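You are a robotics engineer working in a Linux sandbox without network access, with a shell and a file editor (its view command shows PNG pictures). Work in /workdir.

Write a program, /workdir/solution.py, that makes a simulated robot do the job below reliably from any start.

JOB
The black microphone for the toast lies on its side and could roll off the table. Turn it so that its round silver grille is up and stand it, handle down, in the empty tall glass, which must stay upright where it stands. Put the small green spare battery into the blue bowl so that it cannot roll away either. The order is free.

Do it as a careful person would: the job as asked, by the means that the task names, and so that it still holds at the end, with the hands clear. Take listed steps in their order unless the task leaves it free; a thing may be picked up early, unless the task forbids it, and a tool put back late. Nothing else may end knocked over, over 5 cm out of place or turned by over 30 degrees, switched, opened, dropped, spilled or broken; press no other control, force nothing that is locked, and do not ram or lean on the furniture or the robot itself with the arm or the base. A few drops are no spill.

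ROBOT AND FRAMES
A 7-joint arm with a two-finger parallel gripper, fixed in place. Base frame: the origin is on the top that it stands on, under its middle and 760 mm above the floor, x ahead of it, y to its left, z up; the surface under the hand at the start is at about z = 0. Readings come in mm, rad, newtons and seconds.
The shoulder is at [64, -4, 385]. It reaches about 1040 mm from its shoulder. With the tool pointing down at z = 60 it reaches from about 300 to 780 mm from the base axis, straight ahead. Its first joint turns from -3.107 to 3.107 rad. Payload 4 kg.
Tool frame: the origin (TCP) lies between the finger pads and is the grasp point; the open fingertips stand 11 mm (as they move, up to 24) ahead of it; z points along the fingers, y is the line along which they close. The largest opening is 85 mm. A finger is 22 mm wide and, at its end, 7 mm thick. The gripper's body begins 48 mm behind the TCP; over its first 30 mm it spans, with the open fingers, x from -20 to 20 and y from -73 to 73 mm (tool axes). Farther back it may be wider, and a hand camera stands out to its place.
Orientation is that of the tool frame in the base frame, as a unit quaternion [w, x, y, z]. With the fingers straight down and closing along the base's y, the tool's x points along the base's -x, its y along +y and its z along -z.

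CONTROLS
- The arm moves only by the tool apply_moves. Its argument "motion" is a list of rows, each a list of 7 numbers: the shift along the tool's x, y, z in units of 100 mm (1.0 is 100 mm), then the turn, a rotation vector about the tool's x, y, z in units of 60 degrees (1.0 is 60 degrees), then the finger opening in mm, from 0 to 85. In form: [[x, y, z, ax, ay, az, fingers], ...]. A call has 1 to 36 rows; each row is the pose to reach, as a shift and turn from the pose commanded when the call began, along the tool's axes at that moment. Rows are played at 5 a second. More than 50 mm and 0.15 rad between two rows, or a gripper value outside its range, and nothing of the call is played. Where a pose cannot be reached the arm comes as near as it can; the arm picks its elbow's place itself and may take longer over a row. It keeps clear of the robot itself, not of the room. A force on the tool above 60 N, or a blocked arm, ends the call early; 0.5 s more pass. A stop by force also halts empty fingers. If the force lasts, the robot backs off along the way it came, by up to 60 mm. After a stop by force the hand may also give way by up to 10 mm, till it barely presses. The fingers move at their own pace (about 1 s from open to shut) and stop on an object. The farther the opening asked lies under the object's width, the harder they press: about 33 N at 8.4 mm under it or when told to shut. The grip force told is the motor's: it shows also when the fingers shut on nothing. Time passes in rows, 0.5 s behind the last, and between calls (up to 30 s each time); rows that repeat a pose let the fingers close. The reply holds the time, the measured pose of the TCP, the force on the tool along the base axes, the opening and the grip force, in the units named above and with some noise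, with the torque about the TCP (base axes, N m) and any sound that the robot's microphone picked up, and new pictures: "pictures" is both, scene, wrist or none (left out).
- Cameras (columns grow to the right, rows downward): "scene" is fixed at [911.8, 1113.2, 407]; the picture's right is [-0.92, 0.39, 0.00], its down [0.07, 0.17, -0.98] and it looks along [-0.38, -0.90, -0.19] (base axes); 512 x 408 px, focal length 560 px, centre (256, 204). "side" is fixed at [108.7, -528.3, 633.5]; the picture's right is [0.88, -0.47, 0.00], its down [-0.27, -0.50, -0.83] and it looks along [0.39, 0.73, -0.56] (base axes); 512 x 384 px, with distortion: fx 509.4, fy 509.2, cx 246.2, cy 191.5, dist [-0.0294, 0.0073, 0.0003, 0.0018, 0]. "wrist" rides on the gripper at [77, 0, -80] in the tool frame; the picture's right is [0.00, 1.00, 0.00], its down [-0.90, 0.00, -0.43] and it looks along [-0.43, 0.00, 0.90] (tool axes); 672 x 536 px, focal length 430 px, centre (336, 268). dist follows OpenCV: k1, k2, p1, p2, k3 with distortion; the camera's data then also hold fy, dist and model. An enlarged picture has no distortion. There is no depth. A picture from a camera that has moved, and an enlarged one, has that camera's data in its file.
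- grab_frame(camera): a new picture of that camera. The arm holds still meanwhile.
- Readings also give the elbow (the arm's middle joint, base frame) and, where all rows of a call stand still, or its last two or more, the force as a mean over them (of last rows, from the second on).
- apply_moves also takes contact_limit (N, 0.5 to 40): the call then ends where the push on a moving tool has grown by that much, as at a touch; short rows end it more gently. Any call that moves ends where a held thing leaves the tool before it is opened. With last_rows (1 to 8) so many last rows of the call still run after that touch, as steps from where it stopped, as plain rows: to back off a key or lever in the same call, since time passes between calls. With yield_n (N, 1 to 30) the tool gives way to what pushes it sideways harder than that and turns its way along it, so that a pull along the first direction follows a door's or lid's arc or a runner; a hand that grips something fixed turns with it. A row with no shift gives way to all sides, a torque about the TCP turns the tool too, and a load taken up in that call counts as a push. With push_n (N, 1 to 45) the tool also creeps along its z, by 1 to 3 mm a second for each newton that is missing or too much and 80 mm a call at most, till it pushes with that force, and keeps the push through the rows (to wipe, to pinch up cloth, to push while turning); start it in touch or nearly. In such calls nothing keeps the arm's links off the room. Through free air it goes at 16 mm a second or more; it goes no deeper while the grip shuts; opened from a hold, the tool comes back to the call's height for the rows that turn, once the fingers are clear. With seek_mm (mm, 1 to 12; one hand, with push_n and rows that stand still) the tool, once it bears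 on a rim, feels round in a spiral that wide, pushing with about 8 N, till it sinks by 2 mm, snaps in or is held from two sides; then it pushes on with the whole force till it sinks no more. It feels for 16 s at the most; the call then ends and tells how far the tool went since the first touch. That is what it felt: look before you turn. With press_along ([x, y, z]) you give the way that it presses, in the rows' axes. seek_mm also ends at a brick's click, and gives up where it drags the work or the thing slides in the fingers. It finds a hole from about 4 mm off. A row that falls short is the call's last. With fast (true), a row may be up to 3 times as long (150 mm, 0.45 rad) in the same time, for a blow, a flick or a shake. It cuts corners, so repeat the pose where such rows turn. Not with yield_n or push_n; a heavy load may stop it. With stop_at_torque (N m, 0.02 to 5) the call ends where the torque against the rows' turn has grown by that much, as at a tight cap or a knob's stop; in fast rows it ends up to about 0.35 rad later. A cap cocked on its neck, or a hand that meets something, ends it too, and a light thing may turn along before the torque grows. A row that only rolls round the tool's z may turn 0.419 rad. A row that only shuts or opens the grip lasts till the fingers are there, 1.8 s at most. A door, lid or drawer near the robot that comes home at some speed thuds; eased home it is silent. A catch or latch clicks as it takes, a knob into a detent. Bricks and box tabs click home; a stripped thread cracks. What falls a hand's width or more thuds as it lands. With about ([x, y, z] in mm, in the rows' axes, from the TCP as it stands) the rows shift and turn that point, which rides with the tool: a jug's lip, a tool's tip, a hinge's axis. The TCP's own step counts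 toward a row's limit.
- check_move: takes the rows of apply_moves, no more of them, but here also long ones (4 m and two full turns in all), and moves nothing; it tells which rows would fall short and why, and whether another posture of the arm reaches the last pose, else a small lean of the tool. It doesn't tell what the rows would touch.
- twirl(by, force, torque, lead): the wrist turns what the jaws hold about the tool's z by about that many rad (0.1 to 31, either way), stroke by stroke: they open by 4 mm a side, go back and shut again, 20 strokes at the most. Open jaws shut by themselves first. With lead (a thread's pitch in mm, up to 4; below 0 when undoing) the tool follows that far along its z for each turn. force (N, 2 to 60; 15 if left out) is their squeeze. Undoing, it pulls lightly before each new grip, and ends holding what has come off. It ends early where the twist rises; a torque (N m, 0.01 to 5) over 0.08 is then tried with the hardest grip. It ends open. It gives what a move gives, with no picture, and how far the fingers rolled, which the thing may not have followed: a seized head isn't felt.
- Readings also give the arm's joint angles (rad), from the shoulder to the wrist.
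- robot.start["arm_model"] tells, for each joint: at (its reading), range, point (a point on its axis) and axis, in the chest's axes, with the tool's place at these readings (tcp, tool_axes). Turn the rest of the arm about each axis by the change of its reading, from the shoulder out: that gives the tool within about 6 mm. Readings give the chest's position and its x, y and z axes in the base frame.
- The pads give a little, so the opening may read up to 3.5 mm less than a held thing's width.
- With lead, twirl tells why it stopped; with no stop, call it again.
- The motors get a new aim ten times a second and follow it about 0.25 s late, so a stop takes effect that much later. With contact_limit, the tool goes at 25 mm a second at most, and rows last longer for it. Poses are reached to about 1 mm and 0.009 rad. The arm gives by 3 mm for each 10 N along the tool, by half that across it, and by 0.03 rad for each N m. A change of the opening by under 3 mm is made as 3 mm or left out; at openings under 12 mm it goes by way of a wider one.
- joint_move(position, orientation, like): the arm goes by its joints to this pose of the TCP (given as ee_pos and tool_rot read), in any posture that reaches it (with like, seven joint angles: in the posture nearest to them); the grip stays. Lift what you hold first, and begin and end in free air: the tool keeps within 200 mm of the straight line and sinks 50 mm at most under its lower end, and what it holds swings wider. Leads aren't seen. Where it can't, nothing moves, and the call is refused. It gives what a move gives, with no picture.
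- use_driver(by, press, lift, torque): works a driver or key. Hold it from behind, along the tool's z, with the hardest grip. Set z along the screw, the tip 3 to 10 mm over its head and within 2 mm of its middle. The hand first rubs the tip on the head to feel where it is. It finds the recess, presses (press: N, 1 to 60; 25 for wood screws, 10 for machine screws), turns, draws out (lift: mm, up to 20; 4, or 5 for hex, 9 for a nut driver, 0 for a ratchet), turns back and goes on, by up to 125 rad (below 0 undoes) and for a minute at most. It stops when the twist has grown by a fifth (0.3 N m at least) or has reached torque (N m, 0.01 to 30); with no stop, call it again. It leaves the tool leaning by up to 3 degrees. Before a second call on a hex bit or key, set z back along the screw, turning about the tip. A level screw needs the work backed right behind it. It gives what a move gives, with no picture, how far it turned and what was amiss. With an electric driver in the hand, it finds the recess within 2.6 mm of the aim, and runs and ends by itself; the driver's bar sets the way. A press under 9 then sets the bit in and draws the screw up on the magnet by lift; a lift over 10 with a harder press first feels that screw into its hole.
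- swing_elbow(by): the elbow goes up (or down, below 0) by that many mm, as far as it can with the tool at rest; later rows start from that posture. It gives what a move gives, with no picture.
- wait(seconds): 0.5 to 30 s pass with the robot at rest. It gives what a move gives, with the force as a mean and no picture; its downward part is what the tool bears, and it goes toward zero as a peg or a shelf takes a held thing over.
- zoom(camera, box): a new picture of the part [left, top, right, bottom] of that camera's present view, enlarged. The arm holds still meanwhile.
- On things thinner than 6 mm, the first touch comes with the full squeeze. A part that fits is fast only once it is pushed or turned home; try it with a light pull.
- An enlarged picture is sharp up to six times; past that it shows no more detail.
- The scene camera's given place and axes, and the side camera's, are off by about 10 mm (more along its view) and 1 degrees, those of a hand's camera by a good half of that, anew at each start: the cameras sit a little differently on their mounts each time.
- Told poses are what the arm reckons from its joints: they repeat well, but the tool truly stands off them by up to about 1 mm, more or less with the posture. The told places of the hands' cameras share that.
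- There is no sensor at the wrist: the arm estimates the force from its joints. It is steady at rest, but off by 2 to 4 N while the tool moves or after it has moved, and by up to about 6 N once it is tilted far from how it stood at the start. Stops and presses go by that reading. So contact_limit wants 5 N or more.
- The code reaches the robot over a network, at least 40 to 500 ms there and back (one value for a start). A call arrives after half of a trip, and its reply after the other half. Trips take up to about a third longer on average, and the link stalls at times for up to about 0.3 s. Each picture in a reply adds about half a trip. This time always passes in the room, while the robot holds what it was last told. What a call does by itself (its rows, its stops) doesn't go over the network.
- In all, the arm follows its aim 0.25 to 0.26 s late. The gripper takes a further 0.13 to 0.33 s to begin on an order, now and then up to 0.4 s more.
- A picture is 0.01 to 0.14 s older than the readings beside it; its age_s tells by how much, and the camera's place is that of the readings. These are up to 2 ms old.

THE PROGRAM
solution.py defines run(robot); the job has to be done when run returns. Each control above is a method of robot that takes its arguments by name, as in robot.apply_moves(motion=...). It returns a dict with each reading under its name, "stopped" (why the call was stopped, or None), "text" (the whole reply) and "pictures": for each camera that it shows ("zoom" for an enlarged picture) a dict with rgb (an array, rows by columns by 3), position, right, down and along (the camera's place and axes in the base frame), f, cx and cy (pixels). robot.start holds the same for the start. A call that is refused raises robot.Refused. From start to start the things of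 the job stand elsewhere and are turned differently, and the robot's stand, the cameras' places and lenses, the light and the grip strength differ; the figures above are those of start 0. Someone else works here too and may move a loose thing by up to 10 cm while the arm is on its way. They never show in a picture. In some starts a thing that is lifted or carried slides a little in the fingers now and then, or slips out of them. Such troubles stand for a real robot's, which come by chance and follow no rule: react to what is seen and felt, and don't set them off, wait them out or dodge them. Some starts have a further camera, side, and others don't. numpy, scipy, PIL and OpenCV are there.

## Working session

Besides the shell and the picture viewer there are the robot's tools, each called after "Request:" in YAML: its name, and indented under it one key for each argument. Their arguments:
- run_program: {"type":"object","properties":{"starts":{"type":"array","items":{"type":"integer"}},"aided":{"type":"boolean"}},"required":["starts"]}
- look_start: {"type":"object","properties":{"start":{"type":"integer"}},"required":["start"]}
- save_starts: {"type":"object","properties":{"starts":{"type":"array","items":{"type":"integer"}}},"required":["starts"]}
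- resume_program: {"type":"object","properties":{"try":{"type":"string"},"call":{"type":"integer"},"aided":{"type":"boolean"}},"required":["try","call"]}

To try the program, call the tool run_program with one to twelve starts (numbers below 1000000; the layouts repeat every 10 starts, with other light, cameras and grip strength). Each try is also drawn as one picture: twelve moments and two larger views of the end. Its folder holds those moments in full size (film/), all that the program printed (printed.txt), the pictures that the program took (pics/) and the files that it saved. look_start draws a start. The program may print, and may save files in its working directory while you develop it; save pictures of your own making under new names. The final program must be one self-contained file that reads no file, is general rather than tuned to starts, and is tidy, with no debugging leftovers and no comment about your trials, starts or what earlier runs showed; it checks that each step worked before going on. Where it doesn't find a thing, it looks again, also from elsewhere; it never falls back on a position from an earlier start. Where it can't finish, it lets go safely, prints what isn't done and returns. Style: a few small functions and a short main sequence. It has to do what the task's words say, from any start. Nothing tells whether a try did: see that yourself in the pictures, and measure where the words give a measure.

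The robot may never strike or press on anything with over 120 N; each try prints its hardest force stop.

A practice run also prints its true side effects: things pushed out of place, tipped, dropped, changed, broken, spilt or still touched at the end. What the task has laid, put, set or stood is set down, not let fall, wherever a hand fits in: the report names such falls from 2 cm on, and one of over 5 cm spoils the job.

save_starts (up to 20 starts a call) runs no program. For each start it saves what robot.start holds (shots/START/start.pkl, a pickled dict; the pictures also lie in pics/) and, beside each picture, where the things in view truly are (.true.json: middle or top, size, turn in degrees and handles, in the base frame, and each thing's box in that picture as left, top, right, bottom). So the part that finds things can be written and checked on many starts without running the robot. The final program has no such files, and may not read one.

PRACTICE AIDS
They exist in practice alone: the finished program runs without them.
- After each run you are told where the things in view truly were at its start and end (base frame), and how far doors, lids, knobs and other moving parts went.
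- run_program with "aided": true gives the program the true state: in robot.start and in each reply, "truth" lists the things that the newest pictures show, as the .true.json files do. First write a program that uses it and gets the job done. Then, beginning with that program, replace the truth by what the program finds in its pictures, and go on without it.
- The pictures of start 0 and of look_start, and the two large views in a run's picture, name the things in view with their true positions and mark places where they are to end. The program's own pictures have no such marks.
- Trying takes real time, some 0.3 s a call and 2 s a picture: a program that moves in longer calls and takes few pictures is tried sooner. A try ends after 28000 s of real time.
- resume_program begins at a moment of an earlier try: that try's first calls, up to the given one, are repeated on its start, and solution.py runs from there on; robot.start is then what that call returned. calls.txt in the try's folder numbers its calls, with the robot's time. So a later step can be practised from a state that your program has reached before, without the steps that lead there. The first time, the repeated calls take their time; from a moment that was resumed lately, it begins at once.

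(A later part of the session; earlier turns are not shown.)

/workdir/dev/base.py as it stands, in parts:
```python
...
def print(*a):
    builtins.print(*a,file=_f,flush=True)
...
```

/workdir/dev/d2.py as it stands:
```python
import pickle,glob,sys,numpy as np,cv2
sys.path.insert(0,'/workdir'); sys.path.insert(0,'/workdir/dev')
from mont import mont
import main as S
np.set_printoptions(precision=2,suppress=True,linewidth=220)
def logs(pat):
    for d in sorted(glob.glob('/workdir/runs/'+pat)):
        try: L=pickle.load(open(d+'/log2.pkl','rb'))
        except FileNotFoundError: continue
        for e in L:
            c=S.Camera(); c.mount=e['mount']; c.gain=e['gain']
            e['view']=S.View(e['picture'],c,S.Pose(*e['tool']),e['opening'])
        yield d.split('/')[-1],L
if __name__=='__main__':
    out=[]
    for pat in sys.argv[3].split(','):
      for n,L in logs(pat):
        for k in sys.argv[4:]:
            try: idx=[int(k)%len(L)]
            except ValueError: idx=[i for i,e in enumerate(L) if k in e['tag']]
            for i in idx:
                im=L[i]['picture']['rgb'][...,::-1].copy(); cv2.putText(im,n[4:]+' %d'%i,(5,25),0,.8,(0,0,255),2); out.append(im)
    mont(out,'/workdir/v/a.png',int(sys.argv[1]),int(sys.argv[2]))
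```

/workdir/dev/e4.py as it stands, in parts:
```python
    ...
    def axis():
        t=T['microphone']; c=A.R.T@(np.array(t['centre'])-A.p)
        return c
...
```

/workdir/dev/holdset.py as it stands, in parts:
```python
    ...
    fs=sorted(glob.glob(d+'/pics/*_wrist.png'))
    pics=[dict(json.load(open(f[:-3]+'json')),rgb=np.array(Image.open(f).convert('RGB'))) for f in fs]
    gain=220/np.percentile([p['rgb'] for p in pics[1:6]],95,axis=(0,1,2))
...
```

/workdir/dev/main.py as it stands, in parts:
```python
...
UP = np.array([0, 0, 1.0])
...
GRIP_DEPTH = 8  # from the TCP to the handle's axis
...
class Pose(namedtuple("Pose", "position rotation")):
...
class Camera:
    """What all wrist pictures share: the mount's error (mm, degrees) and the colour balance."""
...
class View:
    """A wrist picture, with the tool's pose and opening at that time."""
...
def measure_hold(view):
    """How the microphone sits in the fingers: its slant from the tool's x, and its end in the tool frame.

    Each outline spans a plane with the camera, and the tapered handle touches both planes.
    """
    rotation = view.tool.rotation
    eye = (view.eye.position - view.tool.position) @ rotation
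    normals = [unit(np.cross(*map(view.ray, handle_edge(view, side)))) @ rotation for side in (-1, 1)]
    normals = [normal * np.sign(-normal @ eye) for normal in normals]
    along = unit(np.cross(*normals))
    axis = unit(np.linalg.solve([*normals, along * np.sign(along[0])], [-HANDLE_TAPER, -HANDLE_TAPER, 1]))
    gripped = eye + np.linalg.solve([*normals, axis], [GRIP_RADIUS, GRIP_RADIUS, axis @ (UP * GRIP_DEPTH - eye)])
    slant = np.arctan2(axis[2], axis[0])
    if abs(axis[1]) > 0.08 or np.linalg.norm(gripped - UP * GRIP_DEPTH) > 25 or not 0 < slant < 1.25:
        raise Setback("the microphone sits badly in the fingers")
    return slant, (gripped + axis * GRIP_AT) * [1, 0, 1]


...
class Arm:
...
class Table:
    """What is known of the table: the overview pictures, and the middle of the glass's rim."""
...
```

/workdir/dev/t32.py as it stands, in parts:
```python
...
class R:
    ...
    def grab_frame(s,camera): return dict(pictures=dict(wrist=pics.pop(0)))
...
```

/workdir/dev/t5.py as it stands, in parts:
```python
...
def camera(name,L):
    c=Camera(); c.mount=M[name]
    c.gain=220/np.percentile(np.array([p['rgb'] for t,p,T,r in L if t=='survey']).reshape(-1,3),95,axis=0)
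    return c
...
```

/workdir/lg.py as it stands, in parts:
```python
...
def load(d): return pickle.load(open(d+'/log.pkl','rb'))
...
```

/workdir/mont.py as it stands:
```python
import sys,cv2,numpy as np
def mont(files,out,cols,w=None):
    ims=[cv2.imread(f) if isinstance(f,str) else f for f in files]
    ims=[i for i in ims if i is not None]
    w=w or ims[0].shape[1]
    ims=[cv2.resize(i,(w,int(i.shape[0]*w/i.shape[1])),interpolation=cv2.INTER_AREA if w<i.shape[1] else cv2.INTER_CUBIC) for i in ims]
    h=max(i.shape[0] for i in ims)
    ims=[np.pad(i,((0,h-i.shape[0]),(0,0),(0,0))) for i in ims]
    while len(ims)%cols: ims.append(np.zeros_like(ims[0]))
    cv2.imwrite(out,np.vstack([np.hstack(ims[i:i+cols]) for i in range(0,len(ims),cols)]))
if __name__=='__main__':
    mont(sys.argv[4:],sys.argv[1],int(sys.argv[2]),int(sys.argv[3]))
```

Request:
run_program:
  starts: [420010,531121,642232,753343,864454,975565,186676,297787,308898,419909,520015,631128]

```text
start 420010: the program ran to its end; ended at 158 s after 64 calls; force stops 0; side effects: none; picture: runs/019_start420010/film.png
truly, at the start (base frame, mm): microphone middle [451.0, 209.0, 21.0], turned 180.0 degrees; glass top [341.0, 37.0, 11.0], turned -157.0 degrees; aa battery middle [547.0, -169.0, 7.0], turned 82.0 degrees; small bowl middle [670.0, 20.0, 31.0], turned -90.0 degrees; fork middle [650.0, -253.0, 6.0], turned 93.0 degrees; tall glass middle [341.0, 37.0, 68.0], turned -157.0 degrees; boiled egg half middle [830.0, -203.0, 17.0], turned -111.0 degrees; soup plate middle [850.0, -213.0, 24.0], turned 98.0 degrees; glass charger plate middle [850.0, -210.0, 10.0], turned -141.0 degrees
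truly, at the end (base frame, mm): microphone middle [340.0, 39.0, 120.0], turned -164.0 degrees; glass top [341.0, 37.0, 11.0], turned -157.0 degrees; aa battery middle [666.0, 20.0, 11.0], turned 2.0 degrees; small bowl middle [670.0, 20.0, 31.0], turned -90.0 degrees; tall glass middle [341.0, 37.0, 68.0], turned -157.0 degrees
Done: battery into the bowl.
Done: microphone into the glass.

start 531121: the program ran to its end; ended at 143 s after 64 calls; force stops 0; side effects: none; picture: runs/019_start531121/film.png
truly, at the start (base frame, mm): microphone middle [451.0, 159.0, 21.0], turned 180.0 degrees; glass top [515.0, -263.0, 11.0], turned 82.0 degrees; aa battery middle [514.0, -189.0, 7.0], turned 72.0 degrees; small bowl middle [670.0, -30.0, 31.0], turned -90.0 degrees; tall glass middle [515.0, -263.0, 68.0], turned 82.0 degrees
truly, at the end (base frame, mm): microphone middle [512.0, -270.0, 120.0], turned 159.0 degrees; glass top [515.0, -263.0, 11.0], turned 82.0 degrees; aa battery middle [665.0, -31.0, 11.0], turned -48.0 degrees; small bowl middle [670.0, -30.0, 31.0], turned -90.0 degrees; tall glass middle [515.0, -263.0, 68.0], turned 82.0 degrees; fork middle [650.0, -303.0, 6.0], turned 93.0 degrees
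Done: battery into the bowl.
Done: microphone into the glass.

start 642232: the program ran to its end; ended at 155 s after 65 calls; force stops 0; side effects: none; picture: runs/019_start642232/film.png
truly, at the start (base frame, mm): microphone middle [171.0, 396.0, 21.0], turned -135.0 degrees; glass top [321.0, 174.0, 11.0], turned 18.0 degrees; aa battery middle [225.0, 182.0, 7.0], turned -106.0 degrees; small bowl middle [459.0, 417.0, 31.0], turned -45.0 degrees; fork middle [-48.0, 473.0, 6.0], turned -43.0 degrees; soup spoon middle [164.0, 688.0, 7.0], turned -45.0 degrees; sausage slice middle [-128.0, 291.0, 13.0], turned -45.0 degrees; soup plate middle [-158.0, 296.0, 24.0], turned 44.0 degrees; glass charger plate middle [-156.0, 297.0, 10.0], turned 141.0 degrees; boiled egg half middle [-173.0, 284.0, 17.0], turned -53.0 degrees
truly, at the end (base frame, mm): microphone middle [321.0, 174.0, 120.0], turned -138.0 degrees; glass top [321.0, 174.0, 11.0], turned 18.0 degrees; aa battery middle [457.0, 412.0, 11.0], turned 46.0 degrees; small bowl middle [459.0, 417.0, 31.0], turned -45.0 degrees; tall glass middle [321.0, 174.0, 68.0], turned 18.0 degrees; fork middle [639.0, 210.0, 6.0], turned 138.0 degrees
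Done: battery into the bowl.
Done: microphone into the glass.

start 753343: the program ran to its end; ended at 143 s after 65 calls; force stops 0; side effects: none; picture: runs/019_start753343/film.png
truly, at the start (base frame, mm): microphone middle [401.0, 159.0, 21.0], turned 180.0 degrees; glass top [398.0, -287.0, 11.0], turned 105.0 degrees; aa battery middle [513.0, 195.0, 7.0], turned 35.0 degrees; small bowl middle [620.0, -30.0, 31.0], turned -90.0 degrees; fork middle [301.0, 369.0, 6.0], turned -88.0 degrees; soup spoon middle [603.0, 370.0, 7.0], turned -90.0 degrees; sausage slice middle [115.0, 297.0, 13.0], turned -90.0 degrees; soup plate middle [98.0, 321.0, 24.0], turned -1.0 degrees; glass charger plate middle [100.0, 320.0, 10.0], turned 96.0 degrees; boiled egg half middle [79.0, 323.0, 17.0], turned -98.0 degrees
truly, at the end (base frame, mm): microphone middle [398.0, -288.0, 120.0], turned 149.0 degrees; glass top [398.0, -287.0, 11.0], turned 105.0 degrees; aa battery middle [617.0, -22.0, 11.0], turned -3.0 degrees; small bowl middle [620.0, -30.0, 31.0], turned -90.0 degrees; tall glass middle [398.0, -287.0, 68.0], turned 105.0 degrees; fork middle [600.0, -303.0, 6.0], turned 93.0 degrees
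Done: battery into the bowl.
Done: microphone into the glass.

start 864454: the program ran to its end; ended at 171 s after 78 calls; force stops 0; side effects: none; picture: runs/019_start864454/film.png
truly, at the start (base frame, mm): microphone middle [451.0, 159.0, 21.0], turned 180.0 degrees; glass top [567.0, -352.0, 11.0], turned 101.0 degrees; aa battery middle [424.0, -275.0, 7.0], turned -108.0 degrees; small bowl middle [670.0, -30.0, 31.0], turned -90.0 degrees; tall glass middle [567.0, -352.0, 68.0], turned 101.0 degrees; fork middle [650.0, -303.0, 6.0], turned 93.0 degrees
truly, at the end (base frame, mm): microphone middle [565.0, -357.0, 120.0], turned 154.0 degrees; glass top [567.0, -352.0, 11.0], turned 101.0 degrees; aa battery middle [677.0, -39.0, 11.0], turned 177.0 degrees; small bowl middle [670.0, -30.0, 31.0], turned -90.0 degrees; tall glass middle [567.0, -352.0, 68.0], turned 101.0 degrees; fork middle [650.0, -303.0, 6.0], turned 93.0 degrees
Done: battery into the bowl.
Done: microphone into the glass.

start 975565: the program ran to its end; ended at 158 s after 64 calls; force stops 0; side effects: none; picture: runs/019_start975565/film.png
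truly, at the start (base frame, mm): microphone middle [451.0, 159.0, 21.0], turned 180.0 degrees; glass top [480.0, -303.0, 11.0], turned -105.0 degrees; aa battery middle [449.0, -99.0, 7.0], turned -97.0 degrees; small bowl middle [670.0, -30.0, 31.0], turned -90.0 degrees; tall glass middle [480.0, -303.0, 68.0], turned -105.0 degrees; fork middle [650.0, -303.0, 6.0], turned 93.0 degrees; boiled egg half middle [830.0, -253.0, 17.0], turned -111.0 degrees; soup plate middle [850.0, -263.0, 24.0], turned 98.0 degrees; glass charger plate middle [850.0, -260.0, 10.0], turned -141.0 degrees
truly, at the end (base frame, mm): microphone middle [480.0, -303.0, 120.0], turned 153.0 degrees; glass top [480.0, -303.0, 11.0], turned -105.0 degrees; aa battery middle [678.0, -31.0, 11.0], turned 177.0 degrees; small bowl middle [670.0, -30.0, 31.0], turned -90.0 degrees; tall glass middle [480.0, -303.0, 68.0], turned -105.0 degrees; fork middle [650.0, -303.0, 6.0], turned 93.0 degrees
Done: battery into the bowl.
Done: microphone into the glass.

start 186676: the program ran to its end; ended at 141 s after 64 calls; force stops 0; side effects: none; picture: runs/019_start186676/film.png
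truly, at the start (base frame, mm): microphone middle [431.0, -206.0, 21.0], turned 135.0 degrees; glass top [131.0, -209.0, 11.0], turned -16.0 degrees; aa battery middle [159.0, -543.0, 7.0], turned 102.0 degrees; small bowl middle [453.0, -495.0, 31.0], turned -135.0 degrees; fork middle [509.0, 13.0, 6.0], turned -133.0 degrees; soup spoon middle [723.0, -199.0, 7.0], turned -135.0 degrees; sausage slice middle [327.0, 93.0, 13.0], turned -135.0 degrees; soup plate middle [331.0, 122.0, 24.0], turned -46.0 degrees; glass charger plate middle [332.0, 120.0, 10.0], turned 51.0 degrees; boiled egg half middle [320.0, 137.0, 17.0], turned -143.0 degrees
truly, at the end (base frame, mm): microphone middle [129.0, -210.0, 120.0], turned 118.0 degrees; glass top [131.0, -209.0, 11.0], turned -16.0 degrees; aa battery middle [452.0, -505.0, 11.0], turned 128.0 degrees; small bowl middle [453.0, -495.0, 31.0], turned -135.0 degrees; tall glass middle [131.0, -209.0, 68.0], turned -16.0 degrees
Done: battery into the bowl.
Done: microphone into the glass.

start 297787: the program ran to its end; ended at 139 s after 64 calls; force stops 0; side effects: none; picture: runs/019_start297787/film.png
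truly, at the start (base frame, mm): microphone middle [431.0, -206.0, 21.0], turned 135.0 degrees; glass top [65.0, -255.0, 11.0], turned 82.0 degrees; aa battery middle [288.0, -536.0, 7.0], turned 62.0 degrees; small bowl middle [453.0, -495.0, 31.0], turned -135.0 degrees; fork middle [509.0, 13.0, 6.0], turned -133.0 degrees; soup spoon middle [723.0, -199.0, 7.0], turned -135.0 degrees
truly, at the end (base frame, mm): microphone middle [67.0, -256.0, 120.0], turned 101.0 degrees; glass top [65.0, -255.0, 11.0], turned 82.0 degrees; aa battery middle [457.0, -487.0, 11.0], turned -52.0 degrees; small bowl middle [453.0, -495.0, 31.0], turned -135.0 degrees; tall glass middle [65.0, -255.0, 68.0], turned 82.0 degrees
Done: battery into the bowl.
Done: microphone into the glass.

start 308898: the program ran to its end; ended at 156 s after 64 calls; force stops 0; side effects: none; picture: runs/019_start308898/film.png
truly, at the start (base frame, mm): microphone middle [401.0, 159.0, 21.0], turned 180.0 degrees; glass top [274.0, -146.0, 11.0], turned 45.0 degrees; aa battery middle [466.0, -268.0, 7.0], turned 25.0 degrees; small bowl middle [620.0, -30.0, 31.0], turned -90.0 degrees; fork middle [600.0, -303.0, 6.0], turned 93.0 degrees; tall glass middle [274.0, -146.0, 68.0], turned 45.0 degrees; boiled egg half middle [780.0, -252.0, 17.0], turned -111.0 degrees; soup plate middle [800.0, -263.0, 24.0], turned 98.0 degrees; glass charger plate middle [800.0, -260.0, 10.0], turned -141.0 degrees; sausage slice middle [810.0, -286.0, 13.0], turned -90.0 degrees
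truly, at the end (base frame, mm): microphone middle [269.0, -157.0, 120.0], turned 151.0 degrees; glass top [271.0, -156.0, 11.0], turned 44.0 degrees; aa battery middle [616.0, -37.0, 11.0], turned -3.0 degrees; small bowl middle [620.0, -30.0, 31.0], turned -90.0 degrees; tall glass middle [271.0, -156.0, 68.0], turned 44.0 degrees
Done: battery into the bowl.
Done: microphone into the glass.

start 419909: the program ran to its end; ended at 138 s after 63 calls; force stops 0; side effects: none; picture: runs/019_start419909/film.png
truly, at the start (base frame, mm): microphone middle [401.0, 209.0, 21.0], turned 180.0 degrees; glass top [471.0, -136.0, 11.0], turned 145.0 degrees; aa battery middle [461.0, 153.0, 7.0], turned -99.0 degrees; small bowl middle [620.0, 20.0, 31.0], turned -90.0 degrees; tall glass middle [471.0, -136.0, 68.0], turned 145.0 degrees; fork middle [600.0, -253.0, 6.0], turned 93.0 degrees; boiled egg half middle [780.0, -202.0, 17.0], turned -111.0 degrees
truly, at the end (base frame, mm): microphone middle [471.0, -138.0, 120.0], turned 171.0 degrees; glass top [471.0, -136.0, 11.0], turned 145.0 degrees; aa battery middle [621.0, 20.0, 11.0], turned 92.0 degrees; small bowl middle [620.0, 20.0, 31.0], turned -90.0 degrees; tall glass middle [471.0, -136.0, 68.0], turned 145.0 degrees; fork middle [600.0, -253.0, 6.0], turned 93.0 degrees
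Done: battery into the bowl.
Done: microphone into the glass.

start 520015: the program ran to its end; ended at 138 s after 64 calls; force stops 0; side effects: none; picture: runs/019_start520015/film.png
truly, at the start (base frame, mm): microphone middle [451.0, 159.0, 21.0], turned 180.0 degrees; glass top [480.0, -303.0, 11.0], turned -105.0 degrees; aa battery middle [449.0, -99.0, 7.0], turned -97.0 degrees; small bowl middle [670.0, -30.0, 31.0], turned -90.0 degrees
truly, at the end (base frame, mm): microphone middle [481.0, -303.0, 120.0], turned 153.0 degrees; glass top [480.0, -303.0, 11.0], turned -105.0 degrees; aa battery middle [677.0, -23.0, 11.0], turned 177.0 degrees; small bowl middle [670.0, -30.0, 31.0], turned -90.0 degrees; tall glass middle [480.0, -303.0, 68.0], turned -105.0 degrees; fork middle [650.0, -303.0, 6.0], turned 93.0 degrees
Done: battery into the bowl.
Done: microphone into the glass.

start 631128: the program ran to its end; ended at 140 s after 64 calls; force stops 0; side effects: none; picture: runs/019_start631128/film.png
truly, at the start (base frame, mm): microphone middle [401.0, 159.0, 21.0], turned 180.0 degrees; glass top [274.0, -146.0, 11.0], turned 45.0 degrees; aa battery middle [466.0, -268.0, 7.0], turned 25.0 degrees; small bowl middle [620.0, -30.0, 31.0], turned -90.0 degrees; fork middle [301.0, 369.0, 6.0], turned -88.0 degrees; soup spoon middle [603.0, 370.0, 7.0], turned -90.0 degrees
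truly, at the end (base frame, mm): microphone middle [275.0, -145.0, 120.0], turned 154.0 degrees; glass top [274.0, -146.0, 11.0], turned 45.0 degrees; aa battery middle [616.0, -37.0, 11.0], turned -3.0 degrees; small bowl middle [620.0, -30.0, 31.0], turned -90.0 degrees; tall glass middle [274.0, -146.0, 68.0], turned 45.0 degrees
Done: battery into the bowl.
Done: microphone into the glass.
```

```bash
cd /workdir; cmp solution.py dev/main.py && echo same; cp dev/main.py dev/main_v3.py; tail -16 runs/019_start308898/calls.txt; cd dev && python3 holdset.py && cat > t33.py <<'E'
from d2 import *
from itertools import groupby
D=pickle.load(open('holds.pkl','rb'))
def view(e):
    c=S.Camera(); c.mount=e['mount']; c.gain=e['gain']; return S.View(e['picture'],c,S.Pose(*e['tool']),e['opening'])
if __name__=='__main__':
  for n,g in groupby(D,key=lambda e:e['run']):
    if int(n[:3])<int(sys.argv[1]): continue
    g=list(g); s=n.ljust(16)
    for e in g[-5:]:
        try:
            v=view(e); sl,end=S.measure_hold(v); s+=' %4.1f/%3.0f'%(np.degrees(sl),end[2])
        except S.Setback: s+='  --/--- '
    print(s)
E
python3 t33.py 17
```

```text
same
49 124.3 s joint_move
50 124.6 s grab_frame
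51 132.3 s joint_move
52 132.6 s grab_frame
53 133.9 s apply_moves
54 134.2 s grab_frame
55 135.5 s apply_moves
56 140.3 s apply_moves
57 140.6 s grab_frame
58 146.8 s apply_moves
59 148.6 s wait
60 150.6 s apply_moves
61 153.2 s apply_moves
62 154.2 s apply_moves
63 154.5 s grab_frame
64 156.3 s apply_moves
007_start0 micro T [0.87 0.86] F 0.55 | aa ba T [0.79 0.78] F 0.13 | small T [0.9 0.7] F 0.14
007_start1 micro T [0.88 0.81] F 0.49 | aa ba T [0.76 0.73] F 0.13 | small T [0.88 0.72] F 0.15
008_start22 micro T [0.84 0.72] F 0.58 | aa ba T [0.83 0.83] F 0.13 | small T [0.91 0.89] F 0.12
008_start23 micro T [0.82 0.8 ] F 0.51 | aa ba T [0.82 0.77] F 0.13 | small T [0.84 0.76] F 0.11
008_start24 micro T [0.88 0.8 ] F 0.62 | aa ba T [0.67 0.63] F 0.13 | small T [0.91 0.77] F 0.12
008_start25 micro T [0.86 0.84] F 0.56 | aa ba T [0.78 0.76] F 0.13 | small T [0.91 0.81] F 0.12
008_start26 micro T [0.87 0.42] F 0.48 | aa ba T [0.69 0.68] F 0.13 | small T [0.94 0.92] F 0.12
008_start27 micro T [0.82 0.79] F 0.49 | aa ba T [0.81 0.73] F 0.13 | small T [0.82 0.81] F 0.12
008_start28 micro T [0.81 0.78] F 0.52 | aa ba T [0.82 0.7 ] F 0.13 | small T [0.87 0.82] F 0.12
008_start29 micro T [0.84 0.75] F 0.55 | aa ba T [0.79 0.76] F 0.13 | small T [0.86 0.79] F 0.13
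008_start30 micro T [0.86 0.86] F 0.57 | aa ba T [0.74 0.74] F 0.13 | small T [0.87 0.72] F 0.14
008_start31 micro T [0.87 0.78] F 0.57 | aa ba T [0.71 0.67] F 0.13 | small T [0.82 0.73] F 0.17
008_start34 micro T [0.87 0.8 ] F 0.59 | aa ba T [0.63 0.56] F 0.13 | small T [0.79 0.69] F 0.13
008_start35 micro T [0.88 0.83] F 0.55 | aa ba T [0.81 0.81] F 0.13 | small T [0.93 0.76] F 0.15
009_start32 micro T [0.87 0.6 ] F 0.48 | aa ba T [0.82 0.81] F 0.13 | small T [0.91 0.86] F 0.12
009_start41 micro T [0.88 0.84] F 0.56 | aa ba T [0.83 0.76] F 0.13 | small T [0.94 0.74] F 0.12
009_start42 micro T [0.85 0.77] F 0.59 | aa ba T [0.82 0.8 ] F 0.13 | small T [0.87 0.85] F 0.11
009_start44 micro T [0.86 0.83] F 0.55 | aa ba T [0.66 0.61] F 0.21 | small T [0.89 0.74] F 0.12
009_start45 micro T [0.87 0.84] F 0.59 | aa ba T [0.78 0.76] F 0.13 | small T [0.94 0.73] F 0.12
009_start47 micro T [0.87 0.51] F 0.48 | aa ba T [0.77 0.67] F 0.13 | small T [0.92 0.92] F 0.12Traceback (most recent call last):
  File "/workdir/dev/holdset.py", line 15, in <module>
    gain=220/np.percentile([p['rgb'] for p in pics[1:6]],95,axis=(0,1,2))
             ~~~~~~~~~~~~~^^^^^^^^^^^^^^^^^^^^^^^^^^^^^^^^^^^^^^^^^^^^^^^
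    return _quantile_unchecked(
        a, q, axis, out, overwrite_input, method, keepdims, weights)
    return _ureduce(a,
                    func=_quantile_ureduce_func,
    ...<5 lines>...
                    overwrite_input=overwrite_input,
                    method=method)
    axis = _nx.normalize_axis_tuple(axis, nd)
    axis = tuple(normalize_axis_index(ax, ndim, argname) for ax in axis)
    axis = tuple(normalize_axis_index(ax, ndim, argname) for ax in axis)
                 ~~~~~~~~~~~~~~~~~~~~^^^^^^^^^^^^^^^^^^^
numpy.exceptions.AxisError: axis 1 is out of bounds for array of dimension 1
```

View /workdir/runs/019_start308898/film.png

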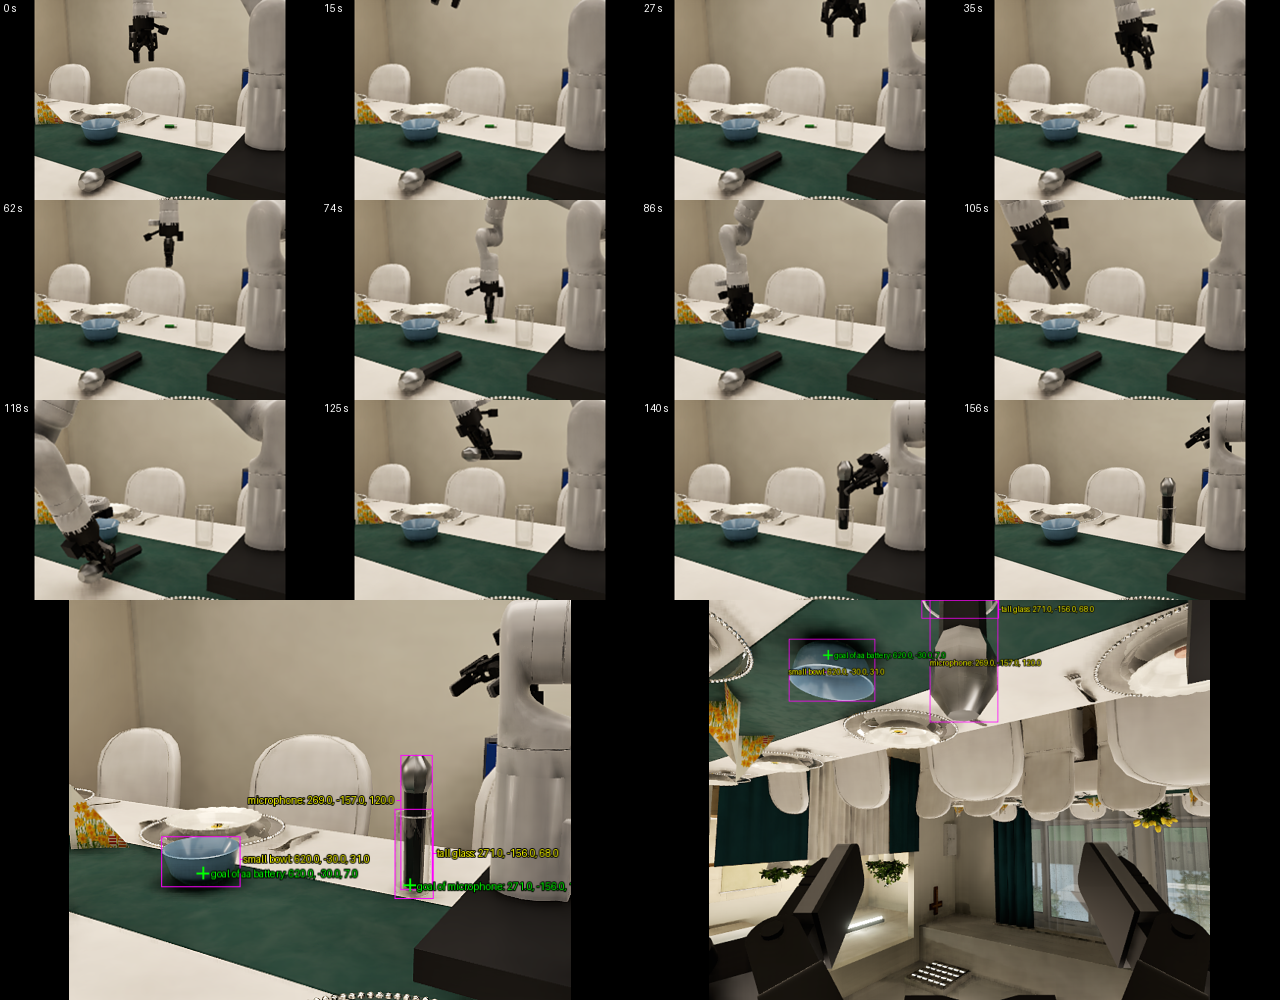

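```bash
cd /workdir/dev && sed -i "s/^    pics=\[dict(json/    if len(fs)<15: continue\n    pics=[dict(json/" holdset.py && python3 holdset.py; cat > hold_series.py <<'E'
from d2 import *
from itertools import groupby
D=pickle.load(open('holds.pkl','rb'))
def view(e):
    c=S.Camera(); c.mount=e['mount']; c.gain=e['gain']; return S.View(e['picture'],c,S.Pose(*e['tool']),e['opening'])
if __name__=='__main__':
  for n,g in groupby(D,key=lambda e:e['run']):
    if int(n[:3])<int(sys.argv[1]): continue
    g=list(g); s=n.ljust(16)
    for e in g[-5:]:
        try:
            v=view(e); sl,end=S.measure_hold(v); s+=' %4.1f/%3.0f'%(np.degrees(sl),end[2])
        except S.Setback: s+='  --/--- '
    print(s)
E
python3 hold_series.py 17
python3 - <<'E'
import glob,cv2,sys,json
sys.path.insert(0,'/workdir')
from mont import mont
fs=sorted(glob.glob('/workdir/runs/019_start308898/pics/*_wrist.png'))[-6:]
for f in fs: print(f[-13:],json.load(open(f[:-3]+'json')))
mont([cv2.imread(f) for f in fs],'/workdir/v/a.png',3,560)
E
```

```text
496
017_start200     34.9/ 89 33.3/ 85 32.7/ 85 32.8/ 86 30.1/ 84
017_start201     30.8/ 79 31.1/ 80 31.1/ 80 30.7/ 80 30.1/ 79
017_start202     32.7/ 89 33.0/ 89 33.1/ 89 33.1/ 89 33.6/ 90
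017_start203     37.6/ 99  --/---   --/---  34.6/ 97  --/--- 
017_start204     30.2/ 75 30.2/ 75 30.7/ 76 30.7/ 76 29.5/ 74
017_start205     31.4/ 92 31.1/ 92 30.5/ 92 30.5/ 93 31.4/ 94
017_start206     30.8/ 86 30.8/ 86 30.8/ 86 30.8/ 86 31.1/ 87
017_start207     30.4/ 87 30.4/ 87 35.0/105 34.6/105 34.9/104
017_start208     35.2/ 91 35.2/ 91 34.8/ 91 34.8/ 91 30.7/ 85
017_start209     30.9/ 81 30.8/ 81 31.2/ 81 30.8/ 81 30.8/ 81
017_start212     31.4/ 85 31.4/ 86 32.8/ 88 32.2/ 87 30.7/ 73
017_start222     32.5/ 92 30.5/ 89 30.6/ 89 30.3/ 88 30.7/ 91
018_start10209   31.5/ 94 31.4/ 94 31.1/ 93 31.5/ 94 29.9/ 92
018_start11313   36.2/ 95 39.6/106 40.2/105 40.2/106 37.6/103
018_start12427   31.2/ 85 31.5/ 87 34.8/ 92 34.2/ 91 31.7/ 89
018_start1310    31.6/ 89 31.7/ 89 31.6/ 89 31.6/ 89 30.9/ 88
018_start2421    31.7/ 81 31.2/ 81 31.8/ 82 30.8/ 80 31.5/ 81
018_start3532    30.8/ 80 30.8/ 80 31.2/ 81 31.2/ 81 30.2/ 80
018_start4643    45.1/114 44.5/114 44.8/114 44.5/114 45.0/114
018_start5754    31.0/ 78 30.4/ 78 30.6/ 78 30.6/ 78 30.3/ 77
018_start6865    33.3/ 99 32.6/ 99 30.2/ 98 30.6/ 98 29.0/ 96
018_start7976    45.1/110 45.2/111 44.2/108 44.8/109 45.5/110
018_start8087    31.1/ 86 31.1/ 87 31.0/ 86 31.4/ 87 26.4/ 78
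018_start9198    31.6/ 84 37.4/100 41.4/113 40.8/112 39.2/ 94
019_start186676   --/---   --/---   --/---   --/---   --/--- 
019_start297787  35.8/ 90 36.1/ 91 35.4/ 90 35.7/ 91 34.9/ 85
019_start308898  35.1/ 98 31.1/ 93 31.5/ 93 30.7/ 91 30.0/ 80
019_start419909  34.1/ 95 33.9/ 95 33.8/ 93 33.8/ 94 36.4/ 96
019_start420010  31.3/ 89 32.0/ 90 31.6/ 90 31.3/ 90 30.5/ 89
019_start520015  30.0/ 84 30.0/ 84 30.4/ 85 29.7/ 84 30.3/ 85
019_start531121  30.7/ 95 32.6/ 99 32.5/ 99 32.9/100 28.2/ 91
019_start631128  31.1/ 87 30.9/ 88 31.1/ 87 30.8/ 87 29.3/ 69
019_start642232  30.8/ 81 30.8/ 81 31.2/ 81 31.5/ 82 30.8/ 81
019_start753343  30.5/ 87 30.4/ 87 30.6/ 87 30.6/ 87 31.1/ 88
019_start864454  34.0/ 94 33.6/ 93 33.8/ 95 33.7/ 94 33.3/ 94
019_start975565  30.5/ 90 30.6/ 91 29.4/ 90 30.9/ 91 30.6/ 91
063_wrist.png {'position': [400.3, 166.1, 366.7], 'right': [-1.0, 0.0088, -0.0005], 'down': [0.0089, 0.9988, -0.0483], 'along': [0.0001, -0.0483, -0.9988], 'f': 429.6, 'cx': 336.0, 'cy': 268.0, 'age_s': 0.041}
065_wrist.png {'position': [397.7, -178.2, 414.6], 'right': [-0.8273, 0.5618, -0.0002], 'down': [0.5612, 0.8265, -0.0442], 'along': [-0.0247, -0.0366, -0.999], 'f': 429.6, 'cx': 336.0, 'cy': 268.0, 'age_s': 0.021}
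069_wrist.png {'position': [207.6, -243.3, 301.2], 'right': [-0.8275, 0.5614, 0.0005], 'down': [0.0511, 0.0744, 0.9959], 'along': [0.5591, 0.8242, -0.0903], 'f': 429.6, 'cx': 336.0, 'cy': 268.0, 'age_s': 0.02}
071_wrist.png {'position': [207.8, -241.5, 282.0], 'right': [-0.8228, 0.5683, 0.0002], 'down': [0.0523, 0.0754, 0.9958], 'along': [0.566, 0.8193, -0.0917], 'f': 429.6, 'cx': 336.0, 'cy': 268.0, 'age_s': 0.036}
075_wrist.png {'position': [208.9, -240.9, 167.3], 'right': [-0.8235, 0.5674, -0.0033], 'down': [0.0448, 0.071, 0.9964], 'along': [0.5656, 0.8205, -0.0839], 'f': 429.6, 'cx': 336.0, 'cy': 268.0, 'age_s': 0.04}
082_wrist.png {'position': [145.5, -335.9, 198.3], 'right': [-0.8291, 0.559, 0.0033], 'down': [0.0519, 0.0713, 0.9961], 'along': [0.5566, 0.8261, -0.0882], 'f': 429.6, 'cx': 336.0, 'cy': 268.0, 'age_s': 0.015}
```

View /workdir/v/a.png

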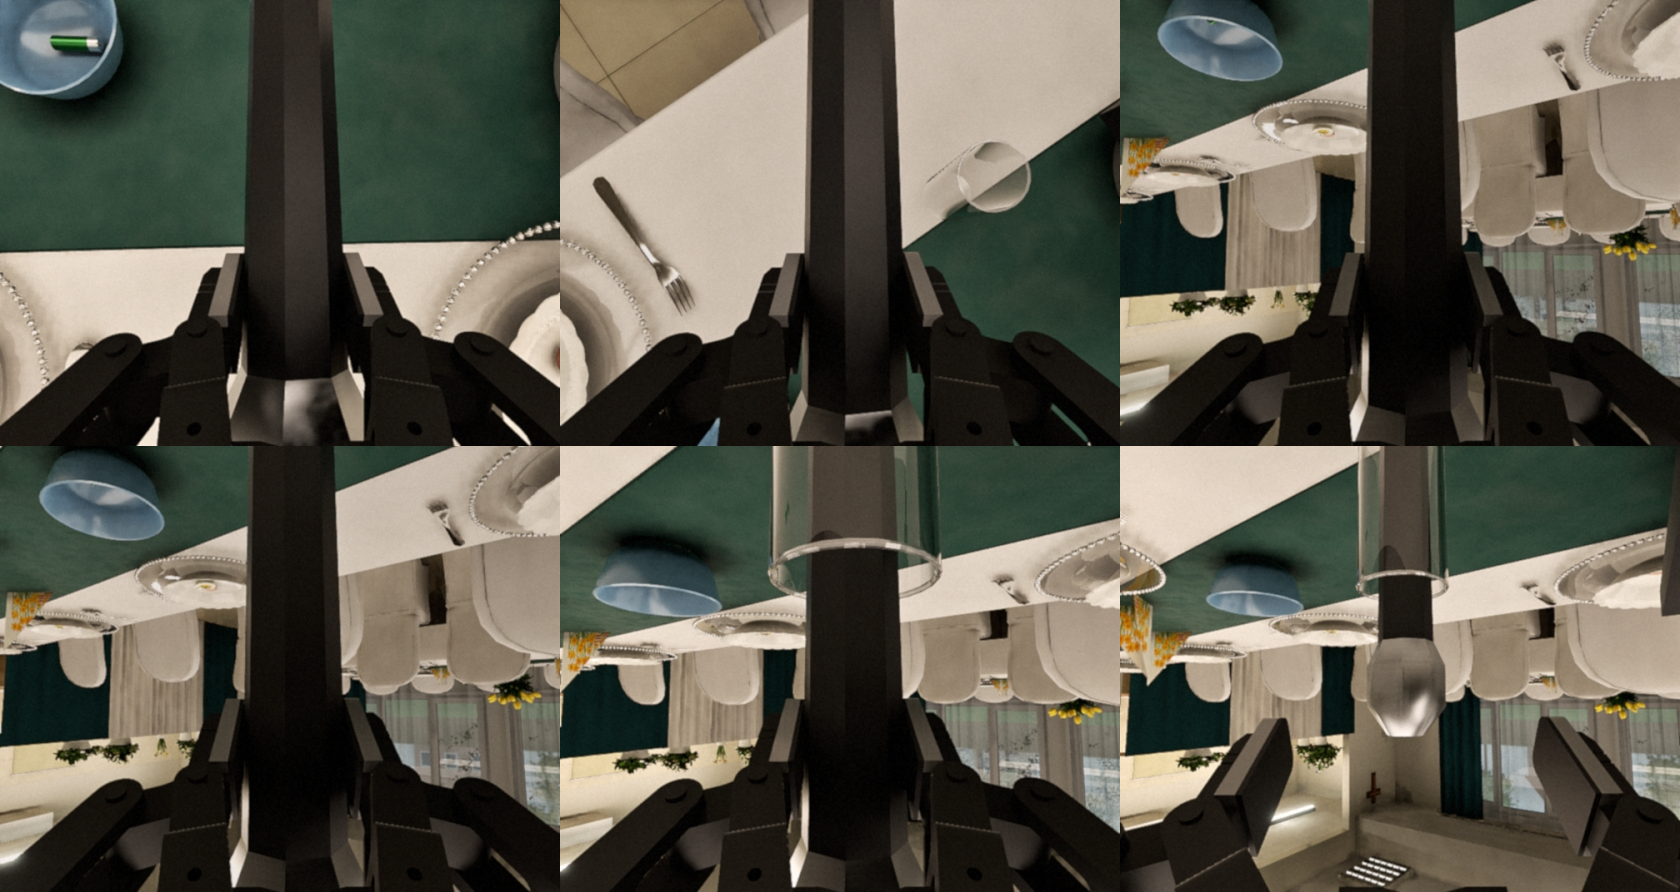

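```bash
cd /workdir && cat > solution.py <<'E'
def run(robot):
    r=robot.wait(seconds=0.5)
    print('start',robot.start.get('ee_pos'),robot.start.get('stopped'))
    print(r['ee_pos'],r['opening'],r['ft_force'])
    for cam in('wrist','scene'):
        g=robot.grab_frame(camera=cam)
        for t in g.get('truth') or []:
            if t['name'] in('microphone','tall glass'): print(cam,t['name'],t['centre'],t['tilt'])
E
```

```text
(no output)
```

Request:
resume_program:
  try: "019_start308898"
  call: 57
  aided: true

```text
start 308898: the program ran to its end; ended at 143 s after 3 calls; force stops 0; side effects: microphone is still touched; picture: runs/020_start308898/film.png
truly, at the start (base frame, mm): microphone middle [401.0, 159.0, 21.0], turned 180.0 degrees; glass top [274.0, -146.0, 11.0], turned 45.0 degrees; aa battery middle [466.0, -268.0, 7.0], turned 25.0 degrees; small bowl middle [620.0, -30.0, 31.0], turned -90.0 degrees; fork middle [600.0, -303.0, 6.0], turned 93.0 degrees; tall glass middle [274.0, -146.0, 68.0], turned 45.0 degrees; boiled egg half middle [780.0, -252.0, 17.0], turned -111.0 degrees; soup plate middle [800.0, -263.0, 24.0], turned 98.0 degrees; glass charger plate middle [800.0, -260.0, 10.0], turned -141.0 degrees; sausage slice middle [810.0, -286.0, 13.0], turned -90.0 degrees
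truly, at the end (base frame, mm): microphone middle [276.0, -145.0, 173.0], turned 154.0 degrees; glass top [274.0, -146.0, 11.0], turned 45.0 degrees; aa battery middle [616.0, -37.0, 11.0], turned -3.0 degrees; small bowl middle [620.0, -30.0, 31.0], turned -90.0 degrees; tall glass middle [274.0, -146.0, 68.0], turned 45.0 degrees; fork middle [600.0, -303.0, 6.0], turned 93.0 degrees
start [270.1, -152.3, 196.1] None
[270.1, -152.4, 196.1] 34.5 [1.3, 1.0, -5.5]
wrist microphone [276.0, -145.0, 173.0] 1
wrist tall glass [274.0, -146.0, 68.0] 0
scene microphone [276.0, -145.0, 173.0] 1
scene tall glass [274.0, -146.0, 68.0] 0
```

Request:
resume_program:
  try: "019_start308898"
  call: 58
  aided: true

```text
start 308898: the program ran to its end; ended at 149 s after 3 calls; force stops 0; side effects: microphone is still touched; glass is still touched; picture: runs/021_start308898/film.png
truly, at the start (base frame, mm): microphone middle [401.0, 159.0, 21.0], turned 180.0 degrees; glass top [274.0, -146.0, 11.0], turned 45.0 degrees; aa battery middle [466.0, -268.0, 7.0], turned 25.0 degrees; small bowl middle [620.0, -30.0, 31.0], turned -90.0 degrees; fork middle [600.0, -303.0, 6.0], turned 93.0 degrees; tall glass middle [274.0, -146.0, 68.0], turned 45.0 degrees; boiled egg half middle [780.0, -252.0, 17.0], turned -111.0 degrees; soup plate middle [800.0, -263.0, 24.0], turned 98.0 degrees; glass charger plate middle [800.0, -260.0, 10.0], turned -141.0 degrees; sausage slice middle [810.0, -286.0, 13.0], turned -90.0 degrees
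truly, at the end (base frame, mm): microphone middle [276.0, -146.0, 127.0], turned 154.0 degrees; glass top [274.0, -146.0, 11.0], turned 45.0 degrees; small bowl middle [620.0, -30.0, 31.0], turned -90.0 degrees; tall glass middle [274.0, -146.0, 68.0], turned 45.0 degrees; fork middle [600.0, -303.0, 6.0], turned 93.0 degrees
start [270.0, -153.2, 149.6] stopped in row 26: the force on the tool changed by as much as was asked; the commanded pose now lies on the row's line, as far along as the tool got
[269.9, -153.3, 149.6] 34.5 [0.7, 1.9, -2.8]
wrist microphone [276.0, -146.0, 127.0] 1
wrist tall glass [274.0, -146.0, 68.0] 0
scene microphone [276.0, -146.0, 127.0] 1
scene tall glass [274.0, -146.0, 68.0] 0
```

Request:
resume_program:
  try: "019_start308898"
  call: 60
  aided: true

```text
start 308898: the program ran to its end; ended at 153 s after 3 calls; force stops 0; side effects: none; picture: runs/022_start308898/film.png
truly, at the start (base frame, mm): microphone middle [401.0, 159.0, 21.0], turned 180.0 degrees; glass top [274.0, -146.0, 11.0], turned 45.0 degrees; aa battery middle [466.0, -268.0, 7.0], turned 25.0 degrees; small bowl middle [620.0, -30.0, 31.0], turned -90.0 degrees; fork middle [600.0, -303.0, 6.0], turned 93.0 degrees; tall glass middle [274.0, -146.0, 68.0], turned 45.0 degrees; boiled egg half middle [780.0, -252.0, 17.0], turned -111.0 degrees; soup plate middle [800.0, -263.0, 24.0], turned 98.0 degrees; glass charger plate middle [800.0, -260.0, 10.0], turned -141.0 degrees; sausage slice middle [810.0, -286.0, 13.0], turned -90.0 degrees
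truly, at the end (base frame, mm): microphone middle [272.0, -154.0, 120.0], turned 154.0 degrees; glass top [271.0, -155.0, 11.0], turned 45.0 degrees; small bowl middle [620.0, -30.0, 31.0], turned -90.0 degrees; tall glass middle [271.0, -155.0, 68.0], turned 45.0 degrees; fork middle [600.0, -303.0, 6.0], turned 93.0 degrees
start [269.8, -153.1, 149.5] None
[269.8, -153.1, 149.4] 85.3 [1.2, 0.8, -1.9]
wrist microphone [272.0, -154.0, 120.0] 0
wrist tall glass [271.0, -155.0, 68.0] 0
scene microphone [272.0, -154.0, 120.0] 0
scene tall glass [271.0, -155.0, 68.0] 0
```

```bash
cd /workdir/dev && cp main.py ../solution.py && cat > slide_sheet.py <<'E'
from hold_series import *
out=[]
for n,g in groupby(D,key=lambda e:e['run']):
    e=list(g)[-1]; im=np.clip(view(e).rgb,0,255)[400:,240:432,::-1]
    im=(255*(im/255)**.5).astype(np.uint8).copy(); cv2.putText(im,n[9:],(2,14),0,.5,(0,0,255),1); out.append(cv2.resize(im,(144,102),interpolation=cv2.INTER_AREA))
while len(out)%12: out.append(0*out[0])
cv2.imwrite('/workdir/v/a.png',np.vstack([np.hstack(out[i:i+12]) for i in range(0,len(out),12)]))
E
python3 slide_sheet.py
cat > replay_hold.py <<'E'
from d2 import *
import json,inspect
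from PIL import Image
from scipy.spatial.transform import Rotation
src=inspect.getsource(S.measure_hold).replace('    if abs(axis[1])','    print("   y %.3f off %s %.1f slant %.1f"%(axis[1],gripped-UP*GRIP_DEPTH,np.linalg.norm(gripped-UP*GRIP_DEPTH),np.degrees(slant)))\n    if abs(axis[1])')
exec(src,S.__dict__)
M=np.array([[0,1,0],[-np.cos(.445),0,-np.sin(.445)],[-np.sin(.445),0,np.cos(.445)]]).T
for d in sys.argv[1:]:
    pics=[dict(json.load(open(f[:-3]+'json')),rgb=np.array(Image.open(f).convert('RGB'))) for f in sorted(glob.glob('/workdir/runs/'+d+'/pics/*_wrist.png'))][1:]
    class R:
        class Refused(Exception): pass
        start=dict(ee_pos=[0,0,0],tool_rot=[0,0,1,0],opening=85,stopped=None)
        def apply_moves(s,**k): return s.start
        def joint_move(s,position,orientation,like):
            s.start=dict(s.start,ee_pos=position,tool_rot=orientation); return s.start
        def grab_frame(s,camera): return dict(pictures=dict(wrist=pics.pop(0)))
    arm=S.Arm(R()); t=S.Table(arm); print(d,t.rim,arm.camera.mount)
    for p in pics[-6:-1]:
        Rm=np.column_stack([p[k] for k in('right','down','along')])@M.T
        try: S.measure_hold(S.View(p,arm.camera,S.Pose(np.array(p['position'])-Rm@S.CAMERA,Rm),35))
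        except S.Setback as x: print('   ',x)
E
python3 replay_hold.py 017_start203 019_start186676 018_start4643 018_start9198 018_start11313
```

```text
017_start203 [ 397.82 -287.47  134.5 ] [ -7.25  -1.4  -10.58  -0.29  -0.15  -0.42]
   y 0.003 off [-0.14 -0.03  0.24] 0.3 slant 30.9
   y 0.001 off [-1.07 -0.14  1.59] 1.9 slant 34.0
   y -0.002 off [-1.67  0.06  3.26] 3.7 slant 27.1
   y -0.001 off [-1.03 -0.1   1.94] 2.2 slant 27.9
   y 0.000 off [-0.71 -0.16  1.32] 1.5 slant 28.3
019_start186676 [ 131.11 -208.92  134.5 ] [ 8.24  2.47  1.38  0.08  0.67 -0.07]
   y -0.003 off [-1.18  0.12  1.95] 2.3 slant 31.2
   y -0.003 off [-1.38  0.14  2.3 ] 2.7 slant 30.9
   y -0.003 off [-1.18  0.12  1.95] 2.3 slant 31.2
   y -0.003 off [-1.24  0.13  2.08] 2.4 slant 30.9
   y -0.002 off [-1.24  0.06  2.01] 2.4 slant 31.6
018_start4643 [ 397.96 -287.29  134.5 ] [-3.73 -5.86  4.22 -0.19 -0.53 -0.11]
   y -0.004 off [-3.31  0.2   3.25] 4.6 slant 45.6
   y -0.006 off [-4.55  0.34  4.61] 6.5 slant 44.6
   y -0.006 off [-4.29  0.45  4.31] 6.1 slant 44.9
   y -0.006 off [-4.24  0.39  4.32] 6.1 slant 44.5
   y -0.006 off [-3.96  0.31  3.94] 5.6 slant 45.2
018_start9198 [ 273.95 -146.25  134.5 ] [-0.83 -0.84 -0.25  0.58 -0.28  0.19]
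   y 0.003 off [ 0.57 -0.07 -0.94] 1.1 slant 31.1
   y 0.001 off [-2.5  -0.14  3.34] 4.2 slant 36.8
   y -0.002 off [-6.77  0.14  7.93] 10.4 slant 40.5
   y 0.000 off [-7.18 -0.15  8.49] 11.1 slant 40.2
   y 0.004 off [ 5.57  2.46 -7.  ] 9.3 slant 38.6
018_start11313 [ 398.35 -287.11  134.5 ] [ 0.78 -2.02  3.24  0.05  0.43 -0.16]
   y -0.002 off [-2.11  0.19  2.89] 3.6 slant 36.2
   y -0.001 off [-5.37  0.14  6.49] 8.4 slant 39.6
   y -0.001 off [-4.29  0.15  5.09] 6.7 slant 40.1
   y -0.001 off [-4.43  0.19  5.26] 6.9 slant 40.1
   y -0.002 off [-5.82  0.23  7.58] 9.6 slant 37.5
```

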